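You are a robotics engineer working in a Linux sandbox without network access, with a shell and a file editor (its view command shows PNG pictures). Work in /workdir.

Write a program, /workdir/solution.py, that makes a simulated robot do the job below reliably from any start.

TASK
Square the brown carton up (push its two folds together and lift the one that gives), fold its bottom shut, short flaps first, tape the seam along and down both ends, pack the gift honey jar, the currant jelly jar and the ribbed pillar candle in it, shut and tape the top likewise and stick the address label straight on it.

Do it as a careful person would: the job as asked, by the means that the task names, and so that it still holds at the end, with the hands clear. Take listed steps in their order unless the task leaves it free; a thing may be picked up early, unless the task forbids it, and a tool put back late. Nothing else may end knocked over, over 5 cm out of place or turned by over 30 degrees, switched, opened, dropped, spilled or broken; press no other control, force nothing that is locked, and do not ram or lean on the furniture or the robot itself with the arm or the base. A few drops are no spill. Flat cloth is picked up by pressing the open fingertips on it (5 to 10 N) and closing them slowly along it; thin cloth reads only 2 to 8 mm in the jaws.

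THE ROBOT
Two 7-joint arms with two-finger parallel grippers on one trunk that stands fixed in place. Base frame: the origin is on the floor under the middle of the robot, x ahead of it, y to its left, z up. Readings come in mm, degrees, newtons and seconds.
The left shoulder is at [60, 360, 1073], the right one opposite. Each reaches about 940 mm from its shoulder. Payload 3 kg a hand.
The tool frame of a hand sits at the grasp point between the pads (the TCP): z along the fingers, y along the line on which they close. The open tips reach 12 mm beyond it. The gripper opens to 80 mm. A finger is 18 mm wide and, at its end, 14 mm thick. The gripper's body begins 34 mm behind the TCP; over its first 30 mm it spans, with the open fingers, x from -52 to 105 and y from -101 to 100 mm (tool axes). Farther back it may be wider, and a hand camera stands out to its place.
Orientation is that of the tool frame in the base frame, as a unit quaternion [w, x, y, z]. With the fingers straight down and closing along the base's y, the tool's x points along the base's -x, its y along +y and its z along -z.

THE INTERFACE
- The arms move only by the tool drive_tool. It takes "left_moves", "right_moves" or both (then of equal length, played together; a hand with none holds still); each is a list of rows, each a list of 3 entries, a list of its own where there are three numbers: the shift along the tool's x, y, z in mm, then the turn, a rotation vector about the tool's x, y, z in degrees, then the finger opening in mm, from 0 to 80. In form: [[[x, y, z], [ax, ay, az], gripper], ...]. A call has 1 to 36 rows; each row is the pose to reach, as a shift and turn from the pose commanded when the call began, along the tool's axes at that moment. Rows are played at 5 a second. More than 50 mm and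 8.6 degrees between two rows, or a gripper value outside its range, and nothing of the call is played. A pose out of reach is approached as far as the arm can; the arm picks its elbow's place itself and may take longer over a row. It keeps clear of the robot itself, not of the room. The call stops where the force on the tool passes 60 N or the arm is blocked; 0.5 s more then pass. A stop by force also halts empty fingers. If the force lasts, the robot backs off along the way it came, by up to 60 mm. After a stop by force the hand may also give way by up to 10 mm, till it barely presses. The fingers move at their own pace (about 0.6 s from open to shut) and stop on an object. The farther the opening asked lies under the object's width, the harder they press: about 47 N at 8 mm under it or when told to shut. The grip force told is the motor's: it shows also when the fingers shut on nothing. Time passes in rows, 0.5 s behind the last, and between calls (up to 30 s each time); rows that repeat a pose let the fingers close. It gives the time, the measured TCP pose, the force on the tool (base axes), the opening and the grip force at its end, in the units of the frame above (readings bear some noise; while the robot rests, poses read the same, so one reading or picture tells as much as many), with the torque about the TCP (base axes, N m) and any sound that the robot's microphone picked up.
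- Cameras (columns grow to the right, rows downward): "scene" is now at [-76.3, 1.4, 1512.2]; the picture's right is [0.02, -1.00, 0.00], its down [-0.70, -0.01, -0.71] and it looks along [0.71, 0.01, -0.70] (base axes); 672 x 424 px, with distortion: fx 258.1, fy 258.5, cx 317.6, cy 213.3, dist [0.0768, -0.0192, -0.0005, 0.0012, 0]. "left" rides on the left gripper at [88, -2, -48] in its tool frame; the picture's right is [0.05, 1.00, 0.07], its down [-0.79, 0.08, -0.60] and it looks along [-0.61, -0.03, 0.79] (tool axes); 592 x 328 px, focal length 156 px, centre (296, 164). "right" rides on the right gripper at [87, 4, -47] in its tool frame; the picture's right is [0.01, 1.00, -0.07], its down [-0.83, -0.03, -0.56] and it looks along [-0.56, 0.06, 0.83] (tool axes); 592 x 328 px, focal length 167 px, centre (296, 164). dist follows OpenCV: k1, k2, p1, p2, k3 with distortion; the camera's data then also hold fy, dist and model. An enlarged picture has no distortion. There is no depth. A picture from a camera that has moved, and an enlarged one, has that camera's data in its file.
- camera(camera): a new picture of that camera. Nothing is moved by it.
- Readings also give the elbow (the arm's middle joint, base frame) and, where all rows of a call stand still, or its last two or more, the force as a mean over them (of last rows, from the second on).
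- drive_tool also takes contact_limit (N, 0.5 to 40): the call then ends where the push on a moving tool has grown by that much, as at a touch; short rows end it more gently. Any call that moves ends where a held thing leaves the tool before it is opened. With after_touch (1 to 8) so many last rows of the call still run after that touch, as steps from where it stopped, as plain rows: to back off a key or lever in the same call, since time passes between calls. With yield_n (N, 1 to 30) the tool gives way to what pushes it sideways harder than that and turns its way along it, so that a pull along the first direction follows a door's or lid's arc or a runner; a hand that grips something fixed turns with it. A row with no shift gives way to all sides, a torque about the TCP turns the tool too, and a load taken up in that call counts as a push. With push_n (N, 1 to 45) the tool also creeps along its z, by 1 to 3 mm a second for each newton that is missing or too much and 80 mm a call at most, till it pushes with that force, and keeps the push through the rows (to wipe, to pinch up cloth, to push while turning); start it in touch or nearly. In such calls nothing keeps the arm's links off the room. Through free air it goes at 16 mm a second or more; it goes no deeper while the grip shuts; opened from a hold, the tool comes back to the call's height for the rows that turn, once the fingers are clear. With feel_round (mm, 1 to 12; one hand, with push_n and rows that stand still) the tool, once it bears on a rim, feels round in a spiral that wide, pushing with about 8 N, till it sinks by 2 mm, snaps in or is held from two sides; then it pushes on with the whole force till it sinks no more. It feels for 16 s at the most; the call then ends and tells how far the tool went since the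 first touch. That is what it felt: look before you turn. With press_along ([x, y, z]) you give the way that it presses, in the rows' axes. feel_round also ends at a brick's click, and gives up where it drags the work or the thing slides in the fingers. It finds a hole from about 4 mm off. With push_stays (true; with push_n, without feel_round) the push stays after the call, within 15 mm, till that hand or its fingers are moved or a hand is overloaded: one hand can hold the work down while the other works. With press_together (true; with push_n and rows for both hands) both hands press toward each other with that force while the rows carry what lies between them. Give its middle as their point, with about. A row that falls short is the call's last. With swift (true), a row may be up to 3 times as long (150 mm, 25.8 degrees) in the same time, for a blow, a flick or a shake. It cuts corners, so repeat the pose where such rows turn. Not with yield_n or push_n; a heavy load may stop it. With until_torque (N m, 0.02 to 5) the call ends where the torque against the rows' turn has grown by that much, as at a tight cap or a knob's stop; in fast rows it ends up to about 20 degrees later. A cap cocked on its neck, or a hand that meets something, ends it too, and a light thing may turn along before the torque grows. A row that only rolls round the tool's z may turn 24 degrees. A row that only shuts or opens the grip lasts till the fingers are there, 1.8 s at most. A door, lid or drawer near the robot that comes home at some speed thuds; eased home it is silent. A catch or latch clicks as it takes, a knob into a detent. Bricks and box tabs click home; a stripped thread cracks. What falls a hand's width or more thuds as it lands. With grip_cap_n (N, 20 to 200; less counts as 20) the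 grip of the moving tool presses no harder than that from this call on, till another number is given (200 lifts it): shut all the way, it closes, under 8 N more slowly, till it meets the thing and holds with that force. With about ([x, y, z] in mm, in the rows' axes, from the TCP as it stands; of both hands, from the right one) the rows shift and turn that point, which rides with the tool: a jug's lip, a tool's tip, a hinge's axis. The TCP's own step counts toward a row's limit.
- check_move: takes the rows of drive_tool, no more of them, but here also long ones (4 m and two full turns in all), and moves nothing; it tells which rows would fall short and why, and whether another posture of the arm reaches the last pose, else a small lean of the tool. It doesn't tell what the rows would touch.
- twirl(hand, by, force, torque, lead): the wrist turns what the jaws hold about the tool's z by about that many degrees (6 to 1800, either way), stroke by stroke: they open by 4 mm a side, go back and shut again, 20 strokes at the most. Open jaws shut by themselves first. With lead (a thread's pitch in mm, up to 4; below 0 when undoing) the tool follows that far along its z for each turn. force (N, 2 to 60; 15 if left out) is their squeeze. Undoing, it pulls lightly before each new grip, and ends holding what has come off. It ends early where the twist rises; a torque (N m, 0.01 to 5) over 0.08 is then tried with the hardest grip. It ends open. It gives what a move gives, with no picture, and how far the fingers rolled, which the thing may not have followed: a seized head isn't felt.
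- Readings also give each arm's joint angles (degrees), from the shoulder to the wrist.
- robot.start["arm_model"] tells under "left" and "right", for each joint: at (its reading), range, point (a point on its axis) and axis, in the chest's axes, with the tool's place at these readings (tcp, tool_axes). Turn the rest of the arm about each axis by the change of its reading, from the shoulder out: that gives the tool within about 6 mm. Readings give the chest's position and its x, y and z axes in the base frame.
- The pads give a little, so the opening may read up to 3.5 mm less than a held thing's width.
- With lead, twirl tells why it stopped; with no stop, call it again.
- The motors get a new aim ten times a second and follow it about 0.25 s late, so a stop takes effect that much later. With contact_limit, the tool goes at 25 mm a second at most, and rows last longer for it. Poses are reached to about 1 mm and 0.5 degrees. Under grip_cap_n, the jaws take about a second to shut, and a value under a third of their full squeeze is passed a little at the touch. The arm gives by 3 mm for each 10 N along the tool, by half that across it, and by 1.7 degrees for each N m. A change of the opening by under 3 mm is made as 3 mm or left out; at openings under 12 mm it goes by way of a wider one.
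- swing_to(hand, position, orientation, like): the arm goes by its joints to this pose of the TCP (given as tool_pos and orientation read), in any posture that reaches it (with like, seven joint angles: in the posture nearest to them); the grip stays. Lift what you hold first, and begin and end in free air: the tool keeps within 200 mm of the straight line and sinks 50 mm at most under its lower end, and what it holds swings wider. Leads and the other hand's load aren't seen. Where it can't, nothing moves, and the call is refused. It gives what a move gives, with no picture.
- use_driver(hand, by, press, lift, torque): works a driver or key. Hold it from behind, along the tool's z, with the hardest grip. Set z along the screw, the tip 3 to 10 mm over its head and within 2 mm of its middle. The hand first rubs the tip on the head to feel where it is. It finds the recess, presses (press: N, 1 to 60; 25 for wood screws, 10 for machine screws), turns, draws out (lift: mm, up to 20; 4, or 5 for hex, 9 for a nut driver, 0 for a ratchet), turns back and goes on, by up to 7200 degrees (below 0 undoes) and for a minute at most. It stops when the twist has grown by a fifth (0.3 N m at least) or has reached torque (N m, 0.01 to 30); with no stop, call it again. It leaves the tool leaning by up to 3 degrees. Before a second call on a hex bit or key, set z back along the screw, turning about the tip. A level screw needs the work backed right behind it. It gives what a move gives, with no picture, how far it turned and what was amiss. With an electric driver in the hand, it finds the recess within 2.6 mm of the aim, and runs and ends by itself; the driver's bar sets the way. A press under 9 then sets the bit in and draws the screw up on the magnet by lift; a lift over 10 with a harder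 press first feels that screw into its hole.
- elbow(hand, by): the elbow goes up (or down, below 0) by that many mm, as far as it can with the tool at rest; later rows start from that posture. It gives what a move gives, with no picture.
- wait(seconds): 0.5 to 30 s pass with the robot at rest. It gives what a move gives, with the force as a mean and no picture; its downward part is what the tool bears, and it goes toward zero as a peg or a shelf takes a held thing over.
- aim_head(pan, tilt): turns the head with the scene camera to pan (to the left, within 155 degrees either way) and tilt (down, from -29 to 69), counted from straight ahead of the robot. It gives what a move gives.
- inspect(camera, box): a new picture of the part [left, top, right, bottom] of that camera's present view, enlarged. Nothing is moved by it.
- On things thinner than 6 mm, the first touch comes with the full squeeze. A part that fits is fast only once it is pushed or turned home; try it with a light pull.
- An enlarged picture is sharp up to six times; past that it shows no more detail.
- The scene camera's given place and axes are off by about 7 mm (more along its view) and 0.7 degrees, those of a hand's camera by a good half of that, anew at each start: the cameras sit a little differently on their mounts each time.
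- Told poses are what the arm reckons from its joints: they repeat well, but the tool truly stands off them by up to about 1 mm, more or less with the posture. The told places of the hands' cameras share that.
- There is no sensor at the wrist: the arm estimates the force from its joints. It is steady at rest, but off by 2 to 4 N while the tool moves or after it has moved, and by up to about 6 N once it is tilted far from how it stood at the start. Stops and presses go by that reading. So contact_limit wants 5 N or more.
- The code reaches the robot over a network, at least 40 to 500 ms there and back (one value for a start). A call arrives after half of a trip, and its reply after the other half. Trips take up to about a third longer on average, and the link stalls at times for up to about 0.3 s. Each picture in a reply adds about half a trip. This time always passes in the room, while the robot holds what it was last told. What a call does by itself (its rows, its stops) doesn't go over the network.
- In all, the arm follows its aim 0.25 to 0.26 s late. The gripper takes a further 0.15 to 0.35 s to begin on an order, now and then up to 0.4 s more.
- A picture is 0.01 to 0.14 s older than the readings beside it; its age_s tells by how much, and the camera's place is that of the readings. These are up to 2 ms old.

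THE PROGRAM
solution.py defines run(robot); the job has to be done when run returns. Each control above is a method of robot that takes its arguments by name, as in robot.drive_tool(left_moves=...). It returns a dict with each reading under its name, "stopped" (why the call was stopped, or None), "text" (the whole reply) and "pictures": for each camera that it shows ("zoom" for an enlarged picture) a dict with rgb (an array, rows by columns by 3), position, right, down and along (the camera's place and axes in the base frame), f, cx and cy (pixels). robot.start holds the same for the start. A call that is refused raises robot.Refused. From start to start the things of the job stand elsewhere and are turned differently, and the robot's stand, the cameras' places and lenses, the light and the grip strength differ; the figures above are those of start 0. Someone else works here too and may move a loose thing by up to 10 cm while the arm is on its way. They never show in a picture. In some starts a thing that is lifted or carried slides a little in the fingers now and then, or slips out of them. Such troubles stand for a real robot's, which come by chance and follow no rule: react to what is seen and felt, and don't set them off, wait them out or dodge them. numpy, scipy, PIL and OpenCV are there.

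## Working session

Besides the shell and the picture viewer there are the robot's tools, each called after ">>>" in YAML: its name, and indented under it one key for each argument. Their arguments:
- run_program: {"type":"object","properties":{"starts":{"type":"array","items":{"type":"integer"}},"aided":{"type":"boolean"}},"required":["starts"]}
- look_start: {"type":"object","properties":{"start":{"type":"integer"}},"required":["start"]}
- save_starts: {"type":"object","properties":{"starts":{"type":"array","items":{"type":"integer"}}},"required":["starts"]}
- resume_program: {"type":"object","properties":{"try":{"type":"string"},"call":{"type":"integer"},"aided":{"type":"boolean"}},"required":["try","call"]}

Start 0 reads:
clock: 0.0
left_tool_pos: [576.7, 244.9, 1077.7]
left_orientation: [0.0, 0.001, 1.0, 0.0]
left_force: [0.0, 0.0, 0.0]
left_torque: [0.0, 0.0, 0.0]
left_finger_gap: 80.0
left_grasp_force: 0.0
left_joint angles: [5.4, -3.4, 7.0, 121.5, 0.4, 61.8, 12.1]
left_elbow: [122.1, 344.1, 1392.9]
right_tool_pos: [492.0, -325.2, 1099.4]
right_orientation: [0.0, 0.0, 1.0, 0.0]
right_force: [0.0, 0.0, 0.0]
right_torque: [0.0, 0.0, 0.0]
right_finger_gap: 80.0
right_grasp_force: 0.1
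right_joint angles: [-0.6, -21.2, 4.8, 136.6, 1.9, 64.5, 3.1]
right_elbow: [23.1, -352.9, 1397.0]
chest position: [0.1, 0.0, 1073.1]
chest axes: [[1.0, -0.0003, 0.0], [0.0003, 1.0, 0.0], [0.0, 0.0, 1.0]]
head pan, tilt: [1.0, 44.4]
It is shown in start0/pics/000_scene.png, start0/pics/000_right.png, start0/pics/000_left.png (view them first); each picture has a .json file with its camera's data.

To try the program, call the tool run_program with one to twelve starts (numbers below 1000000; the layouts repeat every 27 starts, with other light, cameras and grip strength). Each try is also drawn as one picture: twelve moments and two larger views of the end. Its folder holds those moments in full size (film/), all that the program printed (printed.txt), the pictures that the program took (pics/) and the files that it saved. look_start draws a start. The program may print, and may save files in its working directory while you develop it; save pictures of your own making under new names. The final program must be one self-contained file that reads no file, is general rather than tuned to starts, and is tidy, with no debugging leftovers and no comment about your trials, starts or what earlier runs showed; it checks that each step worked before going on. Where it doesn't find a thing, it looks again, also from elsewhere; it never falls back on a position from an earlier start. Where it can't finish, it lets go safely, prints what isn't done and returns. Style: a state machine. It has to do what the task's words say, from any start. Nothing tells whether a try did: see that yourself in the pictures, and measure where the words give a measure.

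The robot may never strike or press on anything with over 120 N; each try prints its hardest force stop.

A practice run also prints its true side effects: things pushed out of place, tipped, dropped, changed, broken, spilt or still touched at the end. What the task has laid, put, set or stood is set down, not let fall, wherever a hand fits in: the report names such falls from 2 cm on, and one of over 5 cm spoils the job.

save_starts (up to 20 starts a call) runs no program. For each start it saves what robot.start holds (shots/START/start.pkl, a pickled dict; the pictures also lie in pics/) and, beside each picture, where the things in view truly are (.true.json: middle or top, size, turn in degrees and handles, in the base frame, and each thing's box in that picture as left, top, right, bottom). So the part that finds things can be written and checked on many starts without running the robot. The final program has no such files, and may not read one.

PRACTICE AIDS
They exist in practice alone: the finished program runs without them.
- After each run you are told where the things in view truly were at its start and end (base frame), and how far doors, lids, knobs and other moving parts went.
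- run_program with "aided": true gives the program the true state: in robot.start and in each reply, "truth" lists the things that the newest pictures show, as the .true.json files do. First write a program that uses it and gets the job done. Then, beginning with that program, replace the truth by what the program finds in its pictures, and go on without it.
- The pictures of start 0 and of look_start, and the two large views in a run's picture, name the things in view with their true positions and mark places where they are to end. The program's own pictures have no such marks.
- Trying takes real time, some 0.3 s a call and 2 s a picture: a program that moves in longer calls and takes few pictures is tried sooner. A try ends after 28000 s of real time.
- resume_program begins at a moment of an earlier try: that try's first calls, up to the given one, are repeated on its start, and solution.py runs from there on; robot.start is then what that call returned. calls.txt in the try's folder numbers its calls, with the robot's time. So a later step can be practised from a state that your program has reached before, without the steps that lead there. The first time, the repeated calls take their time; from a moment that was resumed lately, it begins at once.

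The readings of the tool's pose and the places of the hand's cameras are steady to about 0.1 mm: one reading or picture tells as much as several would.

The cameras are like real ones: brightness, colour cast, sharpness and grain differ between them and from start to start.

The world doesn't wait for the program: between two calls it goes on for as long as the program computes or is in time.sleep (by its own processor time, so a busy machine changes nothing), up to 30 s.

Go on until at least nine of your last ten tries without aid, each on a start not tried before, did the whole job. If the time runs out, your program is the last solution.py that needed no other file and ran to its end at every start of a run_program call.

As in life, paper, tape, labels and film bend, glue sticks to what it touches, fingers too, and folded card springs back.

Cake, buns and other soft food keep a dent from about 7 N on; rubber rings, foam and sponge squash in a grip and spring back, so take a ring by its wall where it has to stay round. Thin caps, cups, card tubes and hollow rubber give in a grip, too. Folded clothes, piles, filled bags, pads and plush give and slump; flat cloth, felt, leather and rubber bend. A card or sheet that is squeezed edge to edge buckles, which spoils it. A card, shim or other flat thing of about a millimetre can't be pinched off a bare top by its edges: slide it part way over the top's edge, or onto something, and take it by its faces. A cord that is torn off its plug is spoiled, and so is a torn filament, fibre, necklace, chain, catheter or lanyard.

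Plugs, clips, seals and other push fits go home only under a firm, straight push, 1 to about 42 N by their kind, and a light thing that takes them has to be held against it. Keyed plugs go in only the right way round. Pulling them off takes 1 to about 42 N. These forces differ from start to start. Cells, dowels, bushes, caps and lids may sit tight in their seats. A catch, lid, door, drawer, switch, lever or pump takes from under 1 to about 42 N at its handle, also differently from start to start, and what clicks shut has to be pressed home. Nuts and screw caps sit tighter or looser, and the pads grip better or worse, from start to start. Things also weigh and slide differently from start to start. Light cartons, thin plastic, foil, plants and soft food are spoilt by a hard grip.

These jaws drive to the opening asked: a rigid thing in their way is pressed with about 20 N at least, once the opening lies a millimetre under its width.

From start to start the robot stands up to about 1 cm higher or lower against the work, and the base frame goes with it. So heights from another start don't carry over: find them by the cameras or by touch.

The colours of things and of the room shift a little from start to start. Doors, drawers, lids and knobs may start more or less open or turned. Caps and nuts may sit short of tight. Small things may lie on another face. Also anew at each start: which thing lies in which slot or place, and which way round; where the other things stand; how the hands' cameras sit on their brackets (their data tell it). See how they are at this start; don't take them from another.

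```bash
cd /workdir; ls -laR . | head -50; cat start0/pics/*.json; nproc; free -g; python3 -V; python3 -c "import cv2, scipy, numpy; print(cv2.__version__, scipy.__version__, numpy.__version__)"
```

```text
.:
total 16
drwxr-xr-x  4 agent agent 4096 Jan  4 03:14 .
drwxr-xr-x 22 root  root  4096 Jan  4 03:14 ..
drwxr-xr-x  2 agent agent 4096 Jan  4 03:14 pics
drwxr-xr-x  3 agent agent 4096 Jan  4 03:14 start0

./pics:
total 8
drwxr-xr-x 2 agent agent 4096 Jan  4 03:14 .
drwxr-xr-x 4 agent agent 4096 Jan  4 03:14 ..

./start0:
total 12
drwxr-xr-x 3 agent agent 4096 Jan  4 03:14 .
drwxr-xr-x 4 agent agent 4096 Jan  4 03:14 ..
drwxr-xr-x 2 agent agent 4096 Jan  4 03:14 pics

./start0/pics:
total 988
drwxr-xr-x 2 agent agent   4096 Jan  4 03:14 .
drwxr-xr-x 3 agent agent   4096 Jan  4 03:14 ..
-rw-r--r-- 1 agent agent    198 Jan  1  1970 000_left.json
-rw-r--r-- 1 agent agent 321514 Jan  1  1970 000_left.png
-rw-r--r-- 1 agent agent    197 Jan  1  1970 000_right.json
-rw-r--r-- 1 agent agent 261972 Jan  1  1970 000_right.png
-rw-r--r-- 1 agent agent    272 Jan  1  1970 000_scene.json
-rw-r--r-- 1 agent agent 404441 Jan  1  1970 000_scene.png
{"position": [486.8, 243.7, 1126.0], "right": [-0.0445, 0.9968, -0.0662], "down": [0.7933, 0.0755, 0.6041], "along": [0.6072, -0.0257, -0.7942], "f": 155.6, "cx": 296.0, "cy": 164.0, "age_s": 0.047}{"position": [404.5, -321.1, 1146.6], "right": [-0.0076, 0.9978, 0.0668], "down": [0.8271, -0.0313, 0.5612], "along": [0.562, 0.0595, -0.8249], "f": 166.8, "cx": 296.0, "cy": 164.0, "age_s": 0.032}{"position": [-76.3, 1.4, 1512.2], "right": [0.0165, -0.9999, 0.0], "down": [-0.6993, -0.0115, -0.7148], "along": [0.7147, 0.0118, -0.6994], "f": 258.1, "cx": 317.6, "cy": 213.3, "fy": 258.5, "dist": [0.0768, -0.0192, -0.0005, 0.0012, 0], "model": "radial",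 "age_s": 0.04}2
               total        used        free      shared  buff/cache   available
Mem:               3           0           3           0           0           3
Swap:              0           0           0
Python 3.13.15
4.12.0 1.16.1 2.3.5
```

View /workdir/start0/pics/000_scene.png

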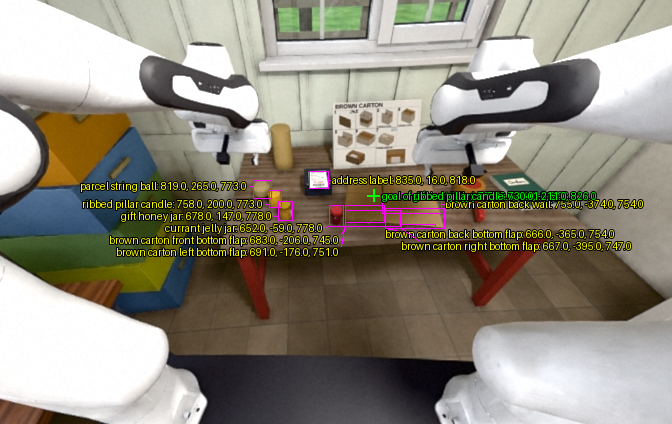

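View /workdir/start0/pics/000_left.png

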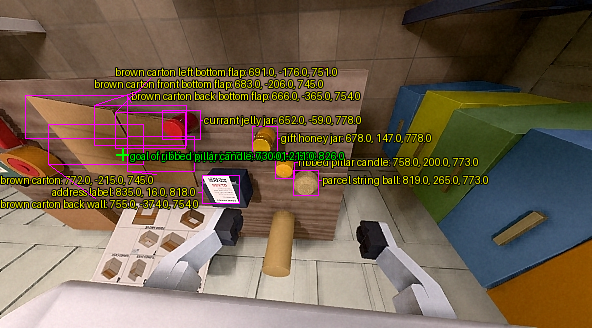

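View /workdir/start0/pics/000_right.png

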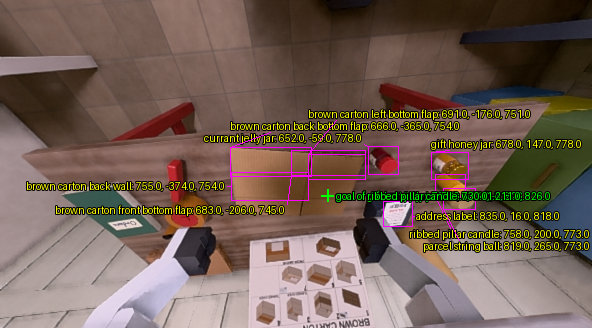

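>>> save_starts:
  starts: [0,1,2,3,4,5,6,7,8,9,10,11,12,13,14,15,16,17,18,19]

```text
shots/0: start.pkl, pics/000_scene.true.json, pics/000_right.true.json, pics/000_left.true.json
shots/1: start.pkl, pics/000_scene.true.json, pics/000_right.true.json, pics/000_left.true.json
shots/2: start.pkl, pics/000_scene.true.json, pics/000_right.true.json, pics/000_left.true.json
shots/3: start.pkl, pics/000_scene.true.json, pics/000_right.true.json, pics/000_left.true.json
shots/4: start.pkl, pics/000_scene.true.json, pics/000_right.true.json, pics/000_left.true.json
shots/5: start.pkl, pics/000_scene.true.json, pics/000_right.true.json, pics/000_left.true.json
shots/6: start.pkl, pics/000_scene.true.json, pics/000_right.true.json, pics/000_left.true.json
shots/7: start.pkl, pics/000_scene.true.json, pics/000_right.true.json, pics/000_left.true.json
shots/8: start.pkl, pics/000_scene.true.json, pics/000_right.true.json, pics/000_left.true.json
shots/9: start.pkl, pics/000_scene.true.json, pics/000_right.true.json, pics/000_left.true.json
shots/10: start.pkl, pics/000_scene.true.json, pics/000_right.true.json, pics/000_left.true.json
shots/11: start.pkl, pics/000_scene.true.json, pics/000_right.true.json, pics/000_left.true.json
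shots/12: start.pkl, pics/000_scene.true.json, pics/000_right.true.json, pics/000_left.true.json
shots/13: start.pkl, pics/000_scene.true.json, pics/000_right.true.json, pics/000_left.true.json
shots/14: start.pkl, pics/000_scene.true.json, pics/000_right.true.json, pics/000_left.true.json
shots/15: start.pkl, pics/000_scene.true.json, pics/000_right.true.json, pics/000_left.true.json
shots/16: start.pkl, pics/000_scene.true.json, pics/000_right.true.json, pics/000_left.true.json
shots/17: start.pkl, pics/000_scene.true.json, pics/000_right.true.json, pics/000_left.true.json
shots/18: start.pkl, pics/000_scene.true.json, pics/000_right.true.json, pics/000_left.true.json
shots/19: start.pkl, pics/000_scene.true.json, pics/000_right.true.json, pics/000_left.true.json
```

>>> look_start:
  start: 1

```text
clock: 0.0
left_tool_pos: [647.3, 142.3, 1050.5]
left_orientation: [0.001, 0.0, 1.0, 0.0]
left_force: [0.0, 0.0, 0.0]
left_torque: [0.0, 0.0, 0.0]
left_finger_gap: 80.1
left_grasp_force: 0.1
left_joint angles: [15.8, 14.5, 5.0, 102.6, -1.4, 62.9, 21.2]
left_elbow: [211.1, 309.8, 1357.9]
right_tool_pos: [578.3, -389.5, 1071.5]
right_orientation: [-0.001, 0.001, 1.0, 0.0]
right_force: [0.0, 0.0, 0.0]
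right_torque: [0.0, 0.0, 0.0]
right_finger_gap: 80.1
right_grasp_force: 0.0
right_joint angles: [-4.0, -4.7, 0.7, 124.0, 0.1, 60.8, -3.2]
right_elbow: [116.2, -363.0, 1394.9]
chest position: [0.1, 0.1, 1072.8]
chest axes: [[1.0, 0.0003, 0.0], [-0.0003, 1.0, 0.0], [0.0, 0.0, 1.0]]
head pan, tilt: [-2.0, 42.9]
pictures: runs/002_start1/pics/000_scene.png, runs/002_start1/pics/000_right.png, runs/002_start1/pics/000_left.png
```

```bash
cd /workdir; ls . shots/0 shots/0/pics runs/*; cat shots/0/pics/000_scene.true.json; echo; cat shots/0/pics/000_right.true.json
```

```text
.:
pics
runs
shots
start0

runs/002_start1:
pics

shots/0:
pics
start.pkl

shots/0/pics:
000_left.json
000_left.png
000_left.true.json
000_right.json
000_right.png
000_right.true.json
000_scene.json
000_scene.png
000_scene.true.json
{"time_s": 0.0, "things": [{"name": "brown carton", "centre": [772.0, -215.0, 745.0], "size": [220.0, 96.0, 4.0], "yaw": -96.0, "tilt": 0, "foot_top_z": [743.0, 746.0]}, {"name": "gift honey jar", "centre": [678.0, 147.0, 778.0], "size": [52.0, 52.0, 70.0], "yaw": 37.0, "tilt": 0, "foot_top_z": [743.0, 813.0], "box": [278, 201, 292, 220]}, {"name": "brown carton inside", "top": [730.0, -211.0, 826.0], "size": [208.0, 148.0], "yaw": -96.0}, {"name": "currant jelly jar", "centre": [652.0, -59.0, 778.0], "size": [52.0, 52.0, 70.0], "yaw": 50.0, "tilt": 0, "foot_top_z": [743.0, 813.0], "box": [329, 205, 343, 226]}, {"name": "ribbed pillar candle", "centre": [758.0, 200.0, 773.0], "size": [48.0, 48.0, 60.0], "yaw": -77.0, "tilt": 0, "foot_top_z": [743.0, 803.0], "box": [269, 190, 281, 207]}, {"name": "address label", "centre": [835.0, 16.0, 818.0], "size": [76.0, 114.0, 0.0], "yaw": -85.0, "tilt": 0, "foot_top_z": [817.0, 819.0], "box": [309, 171, 328, 188]}, {"name": "brown carton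 back bottom flap", "centre": [666.0, -365.0, 754.0], "handles": [[630.0, -397.0, 754.0]], "moves": "turns", "axis": [-0.11, -0.99, 0.0], "pivot": [707.0, -369.0, 754.0], "now": 0.0, "shut_open": [90.0, 0.0], "box": [385, 208, 444, 228]}, {"name": "parcel string ball", "centre": [819.0, 265.0, 773.0], "size": [76.0, 76.0, 60.0], "yaw": -55.0, "tilt": 0, "foot_top_z": [743.0, 803.0], "box": [253, 180, 271, 198]}, {"name": "brown carton right bottom flap", "centre": [667.0, -395.0, 747.0], "handles": [[638.0, -366.0, 746.0]], "moves": "turns", "axis": [0.11, 0.99, -0.03], "pivot": [707.0, -400.0, 747.0], "now": -0.0, "shut_open": [90.0, 0.0], "box": [401, 224, 435, 228]}, {"name": "brown carton front bottom flap", "centre": [683.0, -206.0, 745.0], "handles": [[655.0, -167.0, 745.0]], "moves": "turns", "axis": [0.11, 0.99, 0.0], "pivot": [724.0, -210.0, 745.0], "now": 0.0, "shut_open": [90.0, 0.0], "box": [345, 210, 400, 226]}, {"name": "brown carton left bottom flap", "centre": [691.0, -176.0, 751.0], "handles": [[656.0, -198.0, 752.0]], "moves": "turns", "axis": [-0.11, -0.99, 0.03], "pivot": [731.0, -181.0, 751.0], "now": 0.0, "shut_open": [90.0, 0.0], "box": [345, 205, 384, 222]}, {"name": "brown carton back wall", "centre": [755.0, -374.0, 754.0], "moves": "turns", "axis": [-0.99, 0.11, 0.0], "pivot": [743.0, -484.0, 752.0], "now": 178.0, "shut_open": [90.0, 0.0], "box": [382, 193, 441, 213]}]}
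{"time_s": 0.0, "things": [{"name": "brown carton", "centre": [772.0, -215.0, 745.0], "size": [220.0, 96.0, 4.0], "yaw": -96.0, "tilt": 0, "foot_top_z": [743.0, 746.0]}, {"name": "gift honey jar", "centre": [678.0, 147.0, 778.0], "size": [52.0, 52.0, 70.0], "yaw": 37.0, "tilt": 0, "foot_top_z": [743.0, 813.0], "box": [431, 152, 468, 179]}, {"name": "brown carton inside", "top": [730.0, -211.0, 826.0], "size": [208.0, 148.0], "yaw": -96.0}, {"name": "currant jelly jar", "centre": [652.0, -59.0, 778.0], "size": [52.0, 52.0, 70.0], "yaw": 50.0, "tilt": 0, "foot_top_z": [743.0, 813.0], "box": [368, 146, 398, 174]}, {"name": "ribbed pillar candle", "centre": [758.0, 200.0, 773.0], "size": [48.0, 48.0, 60.0], "yaw": -77.0, "tilt": 0, "foot_top_z": [743.0, 803.0], "box": [435, 174, 465, 196]}, {"name": "address label", "centre": [835.0, 16.0, 818.0], "size": [76.0, 114.0, 0.0], "yaw": -85.0, "tilt": 0, "foot_top_z": [817.0, 819.0], "box": [383, 201, 412, 226]}, {"name": "brown carton back bottom flap", "centre": [666.0, -365.0, 754.0], "handles": [[630.0, -397.0, 754.0]], "moves": "turns", "axis": [-0.11, -0.99, 0.0], "pivot": [707.0, -369.0, 754.0], "now": 0.0, "shut_open": [90.0, 0.0], "box": [230, 147, 311, 176]}, {"name": "parcel string ball", "centre": [819.0, 265.0, 773.0], "size": [76.0, 76.0, 60.0], "yaw": -55.0, "tilt": 0, "foot_top_z": [743.0, 803.0], "box": [443, 188, 475, 209]}, {"name": "brown carton right bottom flap", "centre": [667.0, -395.0, 747.0], "handles": [[638.0, -366.0, 746.0]], "moves": "turns", "axis": [0.11, 0.99, -0.03], "pivot": [707.0, -400.0, 747.0], "now": -0.0, "shut_open": [90.0, 0.0]}, {"name": "brown carton front bottom flap", "centre": [683.0, -206.0, 745.0], "handles": [[655.0, -167.0, 745.0]], "moves": "turns", "axis": [0.11, 0.99, 0.0], "pivot":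 [724.0, -210.0, 745.0], "now": 0.0, "shut_open": [90.0, 0.0], "box": [291, 150, 365, 175]}, {"name": "brown carton left bottom flap", "centre": [691.0, -176.0, 751.0], "handles": [[656.0, -198.0, 752.0]], "moves": "turns", "axis": [-0.11, -0.99, 0.03], "pivot": [731.0, -181.0, 751.0], "now": 0.0, "shut_open": [90.0, 0.0], "box": [308, 154, 365, 179]}, {"name": "brown carton back wall", "centre": [755.0, -374.0, 754.0], "moves": "turns", "axis": [-0.99, 0.11, 0.0], "pivot": [743.0, -484.0, 752.0], "now": 178.0, "shut_open": [90.0, 0.0], "box": [231, 172, 308, 200]}]}
```

View /workdir/runs/002_start1/pics/000_scene.png

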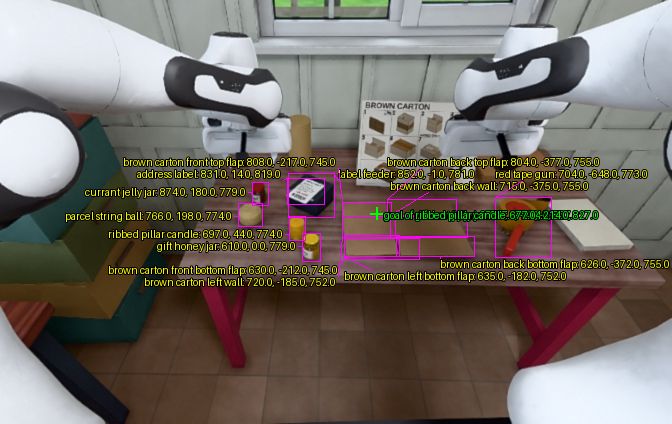

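```bash
cd /workdir; cat > /tmp/summ.py <<'E'
import json,glob
for s in range(20):
    d={}
    for c in ['scene','left','right']:
        for t in json.load(open(f'shots/{s}/pics/000_{c}.true.json'))['things']:
            d[t['name']]=t
    print('---',s)
    for k in sorted(d):
        t=dict(d[k]); t.pop('box',None); t.pop('name')
        if s==1 or ('flap' not in k and 'wall' not in k):
            print('  ',k,{a:b for a,b in t.items() if s==1 or a in('centre','size','yaw','top')})
E
python3 /tmp/summ.py | head -120
python3 -c "
import pickle
d=pickle.load(open('shots/1/start.pkl','rb'))
for k,v in d.items():
    if k!='pictures': print(k,':',v)
for k,v in d['pictures'].items(): print(k,{a:b for a,b in v.items() if a!='rgb'})
"
cat > solution.py <<'E'
def run(robot):
    robot.inspect(camera="scene", box=[350,92,462,192])
    robot.inspect(camera="scene", box=[330,180,490,280])
    robot.inspect(camera="scene", box=[470,180,590,270])
    robot.inspect(camera="scene", box=[230,160,350,270])
    robot.inspect(camera="right", box=[150,60,450,260])
E
```

```text
--- 0
   address label {'centre': [835.0, 16.0, 818.0], 'size': [76.0, 114.0, 0.0], 'yaw': -85.0}
   brown carton {'centre': [772.0, -215.0, 745.0], 'size': [220.0, 96.0, 4.0], 'yaw': -96.0}
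   brown carton inside {'top': [730.0, -211.0, 826.0], 'size': [208.0, 148.0], 'yaw': -96.0}
   currant jelly jar {'centre': [652.0, -59.0, 778.0], 'size': [52.0, 52.0, 70.0], 'yaw': 50.0}
   gift honey jar {'centre': [678.0, 147.0, 778.0], 'size': [52.0, 52.0, 70.0], 'yaw': 37.0}
   parcel string ball {'centre': [819.0, 265.0, 773.0], 'size': [76.0, 76.0, 60.0], 'yaw': -55.0}
   ribbed pillar candle {'centre': [758.0, 200.0, 773.0], 'size': [48.0, 48.0, 60.0], 'yaw': -77.0}
--- 1
   address label {'centre': [831.0, 14.0, 819.0], 'size': [76.0, 114.0, 0.0], 'yaw': -125.0, 'tilt': 0, 'foot_top_z': [818.0, 819.0]}
   brown carton {'centre': [719.0, -215.0, 745.0], 'size': [220.0, 96.0, 4.0], 'yaw': -92.0, 'tilt': 0, 'foot_top_z': [744.0, 747.0]}
   brown carton back bottom flap {'centre': [626.0, -372.0, 755.0], 'handles': [[593.0, -407.0, 755.0]], 'moves': 'turns', 'axis': [-0.03, -1.0, 0.0], 'pivot': [667.0, -373.0, 755.0], 'now': 0.0, 'shut_open': [90.0, 0.0]}
   brown carton back top flap {'centre': [804.0, -377.0, 755.0], 'handles': [[836.0, -378.0, 755.0]], 'moves': 'turns', 'axis': [0.03, 1.0, 0.0], 'pivot': [763.0, -376.0, 755.0], 'now': 0.0, 'shut_open': [90.0, 0.0]}
   brown carton back wall {'centre': [715.0, -375.0, 755.0], 'moves': 'turns', 'axis': [-1.0, 0.03, 0.0], 'pivot': [712.0, -485.0, 753.0], 'now': 178.0, 'shut_open': [90.0, 0.0]}
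   brown carton front bottom flap {'centre': [630.0, -212.0, 745.0], 'handles': [[599.0, -176.0, 745.0]], 'moves': 'turns', 'axis': [0.03, 1.0, 0.0], 'pivot': [671.0, -214.0, 745.0], 'now': 0.0, 'shut_open': [90.0, 0.0]}
   brown carton front top flap {'centre': [808.0, -217.0, 745.0], 'handles': [[840.0, -218.0, 745.0]], 'moves': 'turns', 'axis': [-0.03, -1.0, 0.0], 'pivot': [767.0, -216.0, 745.0], 'now': 0.0, 'shut_open': [90.0, 0.0]}
   brown carton inside {'top': [677.0, -214.0, 827.0], 'size': [208.0, 148.0], 'yaw': -92.0}
   brown carton left bottom flap {'centre': [635.0, -182.0, 752.0], 'handles': [[602.0, -207.0, 753.0]], 'moves': 'turns', 'axis': [-0.03, -1.0, 0.03], 'pivot': [676.0, -184.0, 752.0], 'now': 0.0, 'shut_open': [90.0, 0.0]}
   brown carton left wall {'centre': [720.0, -185.0, 752.0], 'moves': 'turns', 'axis': [-1.0, 0.03, 0.0], 'pivot': [718.0, -265.0, 753.0], 'now': 2.0, 'shut_open': [90.0, 0.0]}
   currant jelly jar {'centre': [874.0, 180.0, 779.0], 'size': [52.0, 52.0, 70.0], 'yaw': -144.0, 'tilt': 0, 'foot_top_z': [744.0, 814.0]}
   gift honey jar {'centre': [610.0, 0.0, 779.0], 'size': [52.0, 52.0, 70.0], 'yaw': -150.0, 'tilt': 0, 'foot_top_z': [744.0, 814.0]}
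   label feeder {'centre': [852.0, -1.0, 781.0], 'size': [120.0, 118.0, 75.0], 'yaw': -125.0, 'tilt': 0, 'foot_top_z': [744.0, 819.0]}
   parcel string ball {'centre': [766.0, 198.0, 774.0], 'size': [76.0, 76.0, 60.0], 'yaw': -38.0, 'tilt': 0, 'foot_top_z': [744.0, 804.0]}
   red tape gun {'centre': [704.0, -648.0, 773.0], 'size': [307.0, 125.0, 58.0], 'yaw': -39.0, 'tilt': 0, 'foot_top_z': [744.0, 802.0], 'handles': [[620.0, -603.0, 773.0]]}
   ribbed pillar candle {'centre': [697.0, 44.0, 774.0], 'size': [48.0, 48.0, 60.0], 'yaw': -92.0, 'tilt': 0, 'foot_top_z': [744.0, 804.0]}
--- 2
   address label {'centre': [849.0, 11.0, 825.0], 'size': [76.0, 114.0, 0.0], 'yaw': -117.0}
   brown carton {'centre': [696.0, -253.0, 751.0], 'size': [220.0, 96.0, 4.0], 'yaw': -98.0}
   brown carton inside {'top': [654.0, -247.0, 833.0], 'size': [208.0, 148.0], 'yaw': -98.0}
   currant jelly jar {'centre': [754.0, 133.0, 784.0], 'size': [52.0, 52.0, 70.0], 'yaw': 48.0}
   gift honey jar {'centre': [735.0, -83.0, 784.0], 'size': [52.0, 52.0, 70.0], 'yaw': 71.0}
   label feeder {'centre': [872.0, -1.0, 787.0], 'size': [120.0, 118.0, 75.0], 'yaw': -117.0}
   parcel string ball {'centre': [737.0, 223.0, 779.0], 'size': [76.0, 76.0, 60.0], 'yaw': -70.0}
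   ribbed pillar candle {'centre': [701.0, 3.0, 779.0], 'size': [48.0, 48.0, 60.0], 'yaw': 50.0}
--- 3
   address label {'centre': [861.0, -31.0, 815.0], 'size': [76.0, 114.0, 0.0], 'yaw': -98.0}
   brown carton {'centre': [680.0, -236.0, 741.0], 'size': [220.0, 96.0, 4.0], 'yaw': -79.0}
   brown carton inside {'top': [639.0, -245.0, 823.0], 'size': [208.0, 148.0], 'yaw': -79.0}
   currant jelly jar {'centre': [639.0, 101.0, 774.0], 'size': [52.0, 52.0, 70.0], 'yaw': -45.0}
   gift honey jar {'centre': [690.0, -37.0, 774.0], 'size': [52.0, 52.0, 70.0], 'yaw': 170.0}
   ribbed pillar candle {'centre': [598.0, 13.0, 769.0], 'size': [48.0, 48.0, 60.0], 'yaw': 45.0}
--- 4
   address label {'centre': [799.0, 15.0, 815.0], 'size': [76.0, 114.0, 0.0], 'yaw': -82.0}
   brown carton {'centre': [705.0, -210.0, 742.0], 'size': [220.0, 96.0, 4.0], 'yaw': -73.0}
   brown carton inside {'top': [665.0, -223.0, 823.0], 'size': [208.0, 148.0], 'yaw': -73.0}
   currant jelly jar {'centre': [647.0, 36.0, 775.0], 'size': [52.0, 52.0, 70.0], 'yaw': -65.0}
   gift honey jar {'centre': [625.0, 153.0, 775.0], 'size': [52.0, 52.0, 70.0], 'yaw': -2.0}
   label feeder {'centre': [825.0, 19.0, 777.0], 'size': [120.0, 118.0, 75.0], 'yaw': -82.0}
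   parcel string ball {'centre': [755.0, 330.0, 770.0], 'size': [76.0, 76.0, 60.0], 'yaw': -30.0}
   ribbed pillar candle {'centre': [747.0, 155.0, 770.0], 'size': [48.0, 48.0, 60.0], 'yaw': -5.0}
--- 5
   address label {'centre': [830.0, 26.0, 823.0], 'size': [76.0, 114.0, 0.0], 'yaw': -85.0}
   brown carton inside {'top': [729.0, -196.0, 831.0], 'size': [208.0, 148.0], 'yaw': -103.0}
   currant jelly jar {'centre': [656.0, 23.0, 783.0], 'size': [52.0, 52.0, 70.0], 'yaw': 64.0}
   gift honey jar {'centre': [814.0, 135.0, 783.0], 'size': [52.0, 52.0, 70.0], 'yaw': 177.0}
   parcel string ball {'centre': [796.0, 332.0, 778.0], 'size': [76.0, 76.0, 60.0], 'yaw': -116.0}
   red tape gun {'centre': [818.0, -624.0, 777.0], 'size': [307.0, 125.0, 58.0], 'yaw': 28.0}
   ribbed pillar candle {'centre': [703.0, 75.0, 778.0], 'size': [48.0, 48.0, 60.0], 'yaw': -101.0}
--- 6
   address label {'centre': [871.0, -102.0, 822.0], 'size': [76.0, 114.0, 0.0], 'yaw': -94.0}
   brown carton {'centre': [717.0, -391.0, 748.0], 'size': [220.0, 96.0, 4.0], 'yaw': -71.0}
   brown carton inside {'top': [677.0, -405.0, 830.0], 'size': [208.0, 148.0], 'yaw': -71.0}
   currant jelly jar {'centre': [683.0, 3.0, 782.0], 'size': [52.0, 52.0, 70.0], 'yaw': 177.0}
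   gift honey jar {'centre': [776.0, 47.0, 782.0], 'size': [52.0, 52.0, 70.0], 'yaw': 165.0}
   label feeder {'centre': [897.0, -104.0, 784.0], 'size': [120.0, 118.0, 75.0], 'yaw': -94.0}
   parcel string ball {'centre': [876.0, 200.0, 777.0], 'size': [76.0, 76.0, 60.0], 'yaw': -80.0}
   ribbed pillar candle {'centre': [695.0, -139.0, 777.0], 'size': [48.0, 48.0, 60.0], 'yaw': 160.0}
--- 7
   address label {'centre': [861.0, 44.0, 823.0], 'size': [76.0, 114.0, 0.0], 'yaw': -103.0}
   brown carton inside {'top': [644.0, -236.0, 832.0], 'size': [208.0, 148.0], 'yaw': -86.0}
   currant jelly jar {'centre': [726.0, -41.0, 783.0], 'size': [52.0, 52.0, 70.0], 'yaw': -114.0}
   gift honey jar {'centre': [621.0, -4.0, 783.0], 'size': [52.0, 52.0, 70.0], 'yaw': 41.0}
   red tape gun {'centre': [716.0, -586.0, 777.0], 'size': [307.0, 125.0, 58.0], 'yaw': 40.0}
   ribbed pillar candle {'centre': [714.0, 130.0, 778.0], 'size': [48.0, 48.0, 60.0], 'yaw': -4.0}
--- 8
   address label {'centre': [864.0, 39.0, 824.0], 'size': [76.0, 114.0, 0.0], 'yaw': -96.0}
   brown carton inside {'top': [691.0, -146.0, 832.0], 'size': [208.0, 148.0], 'yaw': -109.0}
   currant jelly jar {'centre': [626.0, 36.0, 784.0], 'size': [52.0, 52.0, 70.0], 'yaw': -145.0}
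   gift honey jar {'centre': [812.0, 178.0, 784.0], 'size': [52.0, 52.0, 70.0], 'yaw': 29.0}
   label feeder {'centre': [889.0, 37.0, 786.0], 'size': [120.0, 118.0, 75.0], 'yaw': -96.0}
   parcel string ball {'centre': [877.0, 343.0, 779.0], 'size': [76.0, 76.0, 60.0], 'yaw': -80.0}
   ribbed pillar candle {'centre': [718.0, 15.0, 779.0], 'size': [48.0, 48.0, 60.0], 'yaw': 138.0}
--- 9
   address label {'centre': [903.0, 125.0, 805.0], 'size': [76.0, 114.0, 0.0], 'yaw': -94.0}
   brown carton inside {'top': [646.0, -42.0, 814.0], 'size': [208.0, 148.0], 'yaw': -86.0}
   currant jelly jar {'centre': [709.0, 159.0, 765.0], 'size': [52.0, 52.0, 70.0], 'yaw': -72.0}
   gift honey jar {'centre': [807.0, 313.0, 765.0], 'size': [52.0, 52.0, 70.0], 'yaw': -30.0}
   parcel string ball {'centre': [789.0, 449.0, 760.0], 'size': [76.0, 76.0, 60.0], 'yaw': -117.0}
   ribbed pillar candle {'centre': [638.0, 315.0, 760.0], 'size': [48.0, 48.0, 60.0], 'yaw': -141.0}
--- 10
   address label {'centre': [827.0, 146.0, 815.0], 'size': [76.0, 114.0, 0.0], 'yaw': -86.0}
   brown carton {'centre': [751.0, -98.0, 741.0], 'size': [220.0, 96.0, 4.0], 'yaw': -85.0}
   brown carton inside {'top': [709.0, -101.0, 823.0], 'size': [208.0, 148.0], 'yaw': -85.0}
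   currant jelly jar {'centre': [730.0, 106.0, 775.0], 'size': [52.0, 52.0, 70.0], 'yaw': -149.0}
   gift honey jar {'centre': [816.0, 256.0, 775.0], 'size': [52.0, 52.0, 70.0], 'yaw': 81.0}
   label feeder {'centre': [853.0, 148.0, 777.0], 'size': [120.0, 118.0, 75.0], 'yaw': -86.0}
   parcel string ball {'centre': [783.0, 366.0, 770.0], 'size': [76.0, 76.0, 60.0], 'yaw': -69.0}
   ribbed pillar candle {'centre': [603.0, 277.0, 770.0], 'size': [48.0, 48.0, 60.0], 'yaw': 88.0}
--- 11
   address label {'centre': [855.0, 105.0, 806.0], 'size': [76.0, 114.0, 0.0], 'yaw': -114.0}
   brown carton {'centre': [670.0, -159.0, 732.0], 'size': [220.0, 96.0, 4.0], 'yaw': -75.0}
   brown carton inside {'top': [629.0, -169.0, 814.0], 'size': [208.0, 148.0], 'yaw': -75.0}
   currant jelly jar {'centre': [648.0, 228.0, 765.0], 'size': [52.0, 52.0, 70.0], 'yaw': 170.0}
   gift honey jar {'centre': [650.0, 47.0, 765.0], 'size': [52.0, 52.0, 70.0], 'yaw': 156.0}
   parcel string ball {'centre': [716.0, 402.0, 760.0], 'size': [76.0, 76.0, 60.0], 'yaw': -100.0}
   ribbed pillar candle {'centre': [624.0, 122.0, 760.0], 'size': [48.0, 48.0, 60.0], 'yaw': 68.0}
--- 12
   address label {'centre': [793.0, -45.0, 822.0], 'size': [76.0, 114.0, 0.0], 'yaw': -93.0}
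   brown carton {'centre': [629.0, -263.0, 749.0], 'size': [220.0, 96.0, 4.0], 'yaw': -63.0}
   brown carton inside {'top': [591.0, -281.0, 831.0], 'size': [208.0, 148.0], 'yaw': -63.0}
   currant jelly jar {'centre': [586.0, -28.0, 782.0], 'size': [52.0, 52.0, 70.0], 'yaw': 139.0}
   gift honey jar {'centre': [785.0, 79.0, 782.0], 'size': [52.0, 52.0, 70.0], 'yaw': -113.0}
   parcel string ball {'centre': [728.0, 262.0, 777.0], 'size': [76.0, 76.0, 60.0], 'yaw': -65.0}
   ribbed pillar candle {'centre': [683.0, 98.0, 777.0], 'size': [48.0, 48.0, 60.0], 'yaw': 156.0}
--- 13
   address label {'centre': [782.0, -66.0, 813.0], 'size': [76.0, 114.0, 0.0], 'yaw': -80.0}
   brown carton inside {'top': [683.0, -311.0, 821.0], 'size': [208.0, 148.0], 'yaw': -97.0}
   currant jelly jar {'centre': [591.0, 45.0, 773.0], 'size': [52.0, 52.0, 70.0], 'yaw': -144.0}
   gift honey jar {'centre': [698.0, 105.0, 773.0], 'size': [52.0, 52.0, 70.0], 'yaw': 61.0}
   ribbed pillar candle {'centre': [569.0, -91.0, 768.0], 'size': [48.0, 48.0, 60.0], 'yaw': -152.0}
stopped : None
text : clock: 0.0
left_tool_pos: [647.3, 142.3, 1050.5]
left_orientation: [0.001, 0.0, 1.0, 0.0]
left_force: [0.0, 0.0, 0.0]
left_torque: [0.0, 0.0, 0.0]
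left_finger_gap: 80.1
left_grasp_force: 0.1
left_joint angles: [15.8, 14.5, 5.0, 102.6, -1.4, 62.9, 21.2]
left_elbow: [211.1, 309.8, 1357.9]
right_tool_pos: [578.3, -389.5, 1071.5]
right_orientation: [-0.001, 0.001, 1.0, 0.0]
right_force: [0.0, 0.0, 0.0]
right_torque: [0.0, 0.0, 0.0]
right_finger_gap: 80.1
right_grasp_force: 0.0
right_joint angles: [-4.0, -4.7, 0.7, 124.0, 0.1, 60.8, -3.2]
right_elbow: [116.2, -363.0, 1394.9]
chest position: [0.1, 0.1, 1072.8]
chest axes: [[1.0, 0.0003, 0.0], [-0.0003, 1.0, 0.0], [0.0, 0.0, 1.0]]
head pan, tilt: [-2.0, 42.9]
clock : 0.0
left_tool_pos : [647.3, 142.3, 1050.5]
left_orientation : [0.001, 0.0, 1.0, 0.0]
left_force : [0.0, 0.0, 0.0]
left_torque : [0.0, 0.0, 0.0]
left_finger_gap : 80.1
left_grasp_force : 0.1
left_joint angles : [15.8, 14.5, 5.0, 102.6, -1.4, 62.9, 21.2]
left_elbow : [211.1, 309.8, 1357.9]
right_tool_pos : [578.3, -389.5, 1071.5]
right_orientation : [-0.001, 0.001, 1.0, 0.0]
right_force : [0.0, 0.0, 0.0]
right_torque : [0.0, 0.0, 0.0]
right_finger_gap : 80.1
right_grasp_force : 0.0
right_joint angles : [-4.0, -4.7, 0.7, 124.0, 0.1, 60.8, -3.2]
right_elbow : [116.2, -363.0, 1394.9]
chest position : [0.1, 0.1, 1072.8]
chest axes : [[1.0, 0.0003, 0.0], [-0.0003, 1.0, 0.0], [0.0, 0.0, 1.0]]
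head pan, tilt : [-2.0, 42.9]
arm_model : {'left': {'at': [15.77, 14.49, 5.02, 102.57, -1.4, 62.92, 21.24], 'range': [[-164.0, 164.0], [-99.0, 99.0], [-164.0, 164.0], [6.0, 174.0], [-164.0, 164.0], [-33.0, 179.0], [-209.0, 119.0]], 'point': [[60.0, 360.0, 0.0], [60.0, 360.0, 0.0], [136.1, 338.5, 305.9], [210.7, 309.9, 285.4], [565.2, 174.1, 184.5], [565.2, 174.1, 184.5], [647.3, 142.1, 77.6]], 'axis': [[0.0, 0.0, -1.0], [0.2718, 0.9624, 0.0], [-0.2409, 0.068, -0.9682], [0.3523, 0.9356, -0.0219], [-0.8302, 0.3233, 0.4541], [0.3628, 0.9319, -0.0001], [-0.0012, 0.0006, 1.0]], 'slides': [False, False, False, False, False, False, False], 'tcp': [647.4, 142.1, -22.4], 'tool_axes': [[-1.0, 0.0005, -0.0012], [0.0005, 1.0, -0.0006], [0.0012, -0.0006, -1.0]]}, 'right': {'at': [-3.98, -4.72, 0.7, 124.04, 0.09, 60.77, -3.2], 'range': [[-164.0, 164.0], [-99.0, 99.0], [-164.0, 164.0], [6.0, 174.0], [-164.0, 164.0], [-33.0, 179.0], [-209.0, 119.0]], 'point': [[60.0, -360.0, 0.0], [60.0, -360.0, 0.0], [34.1, -358.2, 314.9], [116.1, -362.9, 321.7], [490.7, -384.5, 205.6], [490.7, -384.5, 205.6], [578.4, -389.6, 98.5]], 'axis': [[0.0, 0.0, 1.0], [0.0694, 0.9976, 0.0], [-0.0821, 0.0057, 0.9966], [0.0573, 0.9984, -0.001], [0.8705, -0.0505, -0.4896], [0.0581, 0.9983, 0.0004], [-0.0015, 0.0005, -1.0]], 'slides': [False, False, False, False, False, False, False], 'tcp': [578.3, -389.5, -1.5], 'tool_axes': [[-1.0, 0.0023, 0.0015], [0.0023, 1.0, 0.0005], [-0.0015, 0.0005, -1.0]]}}
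scene {'position': array([ -75.2,   -3.2, 1514.5]), 'right': array([-0.0346, -0.9994,  0.    ]), 'down': array([-0.6806,  0.0236, -0.7322]), 'along': array([ 0.7318, -0.0254, -0.6811]), 'f': 335.2, 'cx': 315.8, 'cy': 218.9, 'fy': 334.9, 'dist': array([ 0.0386, -0.0199, -0.0006, -0.0006,  0.    ]), 'model': 'radial', 'age_s': 0.055}
right {'position': array([ 488.5, -394.1, 1120.5]), 'right': array([-0.1122,  0.9937, -0.004 ]), 'down': array([0.8508, 0.0981, 0.5163]), 'along': array([ 0.5134,  0.0546, -0.8564]), 'f': 164.0, 'cx': 296.0, 'cy': 164.0, 'age_s': 0.046}
left {'position': array([ 562.1,  137. , 1099.1]), 'right': array([0.0789, 0.9969, 0.0043]), 'down': array([ 0.8435, -0.0691,  0.5327]), 'along': array([ 0.5313, -0.0384, -0.8463]), 'f': 143.1, 'cx': 296.0, 'cy': 164.0, 'age_s': 0.041}
```

>>> run_program:
  starts: [1]
  aided: true

```text
start 1: the program ran to its end; ended at 2 s after 5 calls; force stops 0; side effects: none; picture: runs/003_start1/film.png
truly, at the start (base frame, mm): brown carton middle [719.0, -215.0, 745.0], turned -92.0 degrees; gift honey jar middle [610.0, 0.0, 779.0], turned -150.0 degrees; brown carton inside top [677.0, -214.0, 827.0], turned -92.0 degrees; currant jelly jar middle [874.0, 180.0, 779.0], turned -144.0 degrees; ribbed pillar candle middle [697.0, 44.0, 774.0], turned -92.0 degrees; address label middle [831.0, 14.0, 819.0], turned -125.0 degrees; parcel string ball middle [766.0, 198.0, 774.0], turned -38.0 degrees; brown carton back bottom flap middle [626.0, -372.0, 755.0], turned to 0.0 degrees (shut 90.0, open 0.0); brown carton back wall middle [715.0, -375.0, 755.0], turned to 178.0 degrees (shut 90.0, open 0.0); label feeder middle [852.0, -1.0, 781.0], turned -125.0 degrees; brown carton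 front bottom flap middle [630.0, -212.0, 745.0], turned to 0.0 degrees (shut 90.0, open 0.0); brown carton left bottom flap middle [635.0, -182.0, 752.0], turned to 0.0 degrees (shut 90.0, open 0.0); brown carton back top flap middle [804.0, -377.0, 755.0], turned to 0.0 degrees (shut 90.0, open 0.0); brown carton left wall middle [720.0, -185.0, 752.0], turned to 2.0 degrees (shut 90.0, open 0.0); red tape gun middle [704.0, -648.0, 773.0], turned -39.0 degrees; brown carton front top flap middle [808.0, -217.0, 745.0], turned to 0.0 degrees (shut 90.0, open 0.0)
truly, at the end (base frame, mm): brown carton middle [719.0, -215.0, 745.0], turned -92.0 degrees; gift honey jar middle [610.0, 0.0, 779.0], turned -150.0 degrees; brown carton inside top [677.0, -214.0, 827.0], turned -92.0 degrees; currant jelly jar middle [874.0, 180.0, 779.0], turned -144.0 degrees; ribbed pillar candle middle [697.0, 44.0, 774.0], turned -92.0 degrees; address label middle [831.0, 14.0, 819.0], turned -125.0 degrees; parcel string ball middle [766.0, 198.0, 774.0], turned -38.0 degrees; brown carton back bottom flap middle [626.0, -372.0, 755.0], turned to 0.0 degrees (shut 90.0, open 0.0); brown carton back wall middle [715.0, -375.0, 755.0], turned to 178.0 degrees (shut 90.0, open 0.0); label feeder middle [852.0, -1.0, 781.0], turned -125.0 degrees; brown carton front bottom flap middle [630.0, -212.0, 745.0], turned to 0.0 degrees (shut 90.0, open 0.0); brown carton left bottom flap middle [635.0, -182.0, 752.0], turned to 0.0 degrees (shut 90.0, open 0.0); brown carton back top flap middle [804.0, -377.0, 755.0], turned to 0.0 degrees (shut 90.0, open 0.0); brown carton left wall middle [720.0, -185.0, 752.0], turned to 2.0 degrees (shut 90.0, open 0.0); red tape gun middle [704.0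, -648.0, 773.0], turned -39.0 degrees; brown carton front top flap middle [808.0, -217.0, 745.0], turned to 0.0 degrees (shut 90.0, open 0.0)
truly, parts that move: brown carton back bottom flap turns from 90 (shut) to 0 (open) degrees: 0 at the start, 0 to 0 on the way, 0 at the end; brown carton back wall turns from 90 (shut) to 0 (open) degrees: 178 at the start, 178 to 178 on the way, 178 at the end; brown carton front bottom flap turns from 90 (shut) to 0 (open) degrees: 0 at the start, 0 to 0 on the way, 0 at the end; brown carton left bottom flap turns from 90 (shut) to 0 (open) degrees: 0 at the start, 0 to 0 on the way, 0 at the end; brown carton back top flap turns from 90 (shut) to 0 (open) degrees: 0 at the start, 0 to 0 on the way, 0 at the end; brown carton left wall turns from 90 (shut) to 0 (open) degrees: 2 at the start, 2 to 2 on the way, 2 at the end; brown carton front top flap turns from 90 (shut) to 0 (open) degrees: 0 at the start, 0 to 0 on the way, 0 at the end; brown carton right bottom flap turns from 90 (shut) to 0 (open) degrees: -0 at the start, -0 to -0 on the way, -0 at the end
```

```bash
cd /workdir; ls -la runs/003_start1 runs/003_start1/*/; cat runs/003_start1/calls.txt; python3 -c "
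from PIL import Image
import glob
for f in sorted(glob.glob('runs/003_start1/pics/*.png')): print(f, Image.open(f).size)"; cat runs/003_start1/pics/001*.json
```

```text
runs/003_start1:
total 1056
drwxr-xr-x 4 agent agent    4096 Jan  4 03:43 .
drwxr-xr-x 4 agent agent    4096 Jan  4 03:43 ..
-rw-r--r-- 1 agent agent      80 Jan  1  1970 calls.txt
drwxr-xr-x 2 agent agent    4096 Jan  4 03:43 film
-rw-r--r-- 1 agent agent 1053758 Jan  1  1970 film.png
drwxr-xr-x 2 agent agent    4096 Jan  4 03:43 pics
-rw-r--r-- 1 agent agent       0 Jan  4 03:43 printed.txt
-rw-r--r-- 1 agent agent     299 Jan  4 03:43 solution.py

runs/003_start1/film/:
total 3368
drwxr-xr-x 2 agent agent   4096 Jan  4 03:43 .
drwxr-xr-x 4 agent agent   4096 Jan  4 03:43 ..
-rw-r--r-- 1 agent agent 284108 Jan  1  1970 00_0s.png
-rw-r--r-- 1 agent agent 284108 Jan  1  1970 01_0s.png
-rw-r--r-- 1 agent agent 284108 Jan  1  1970 02_0s.png
-rw-r--r-- 1 agent agent 284108 Jan  1  1970 03_0s.png
-rw-r--r-- 1 agent agent 284108 Jan  1  1970 04_0s.png
-rw-r--r-- 1 agent agent 284108 Jan  1  1970 05_0s.png
-rw-r--r-- 1 agent agent 284295 Jan  1  1970 06_2s.png
-rw-r--r-- 1 agent agent 284295 Jan  1  1970 07_2s.png
-rw-r--r-- 1 agent agent 284295 Jan  1  1970 08_2s.png
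-rw-r--r-- 1 agent agent 284295 Jan  1  1970 09_2s.png
-rw-r--r-- 1 agent agent 284295 Jan  1  1970 10_2s.png
-rw-r--r-- 1 agent agent 284295 Jan  1  1970 11_2s.png

runs/003_start1/pics/:
total 2444
drwxr-xr-x 2 agent agent   4096 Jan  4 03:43 .
drwxr-xr-x 4 agent agent   4096 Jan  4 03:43 ..
-rw-r--r-- 1 agent agent    197 Jan  1  1970 000_left.json
-rw-r--r-- 1 agent agent 331802 Jan  1  1970 000_left.png
-rw-r--r-- 1 agent agent    197 Jan  1  1970 000_right.json
-rw-r--r-- 1 agent agent 268369 Jan  1  1970 000_right.png
-rw-r--r-- 1 agent agent    276 Jan  1  1970 000_scene.json
-rw-r--r-- 1 agent agent 340649 Jan  1  1970 000_scene.png
-rw-r--r-- 1 agent agent    197 Jan  1  1970 001_zoom.json
-rw-r--r-- 1 agent agent 336984 Jan  1  1970 001_zoom.png
-rw-r--r-- 1 agent agent    197 Jan  1  1970 002_zoom.json
-rw-r--r-- 1 agent agent 285214 Jan  1  1970 002_zoom.png
-rw-r--r-- 1 agent agent    198 Jan  1  1970 003_zoom.json
-rw-r--r-- 1 agent agent 301874 Jan  1  1970 003_zoom.png
-rw-r--r-- 1 agent agent    197 Jan  1  1970 004_zoom.json
-rw-r--r-- 1 agent agent 320467 Jan  1  1970 004_zoom.png
-rw-r--r-- 1 agent agent    197 Jan  1  1970 005_zoom.json
-rw-r--r-- 1 agent agent 257614 Jan  1  1970 005_zoom.png
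1 0.2 s inspect
2 0.5 s inspect
3 0.9 s inspect
4 1.2 s inspect
5 1.6 s inspect
runs/003_start1/pics/000_left.png (592, 328)
runs/003_start1/pics/000_right.png (592, 328)
runs/003_start1/pics/000_scene.png (672, 424)
runs/003_start1/pics/001_zoom.png (672, 422)
runs/003_start1/pics/002_zoom.png (672, 422)
runs/003_start1/pics/003_zoom.png (672, 422)
runs/003_start1/pics/004_zoom.png (672, 422)
runs/003_start1/pics/005_zoom.png (592, 328)
{"position": [-75.2, -3.2, 1514.5], "right": [-0.0349, -0.9994, 0.0], "down": [-0.6806, 0.0238, -0.7322], "along": [0.7318, -0.0256, -0.6811], "f": 1422.2, "cx": -44.5, "cy": 535.6, "age_s": 0.036}
```

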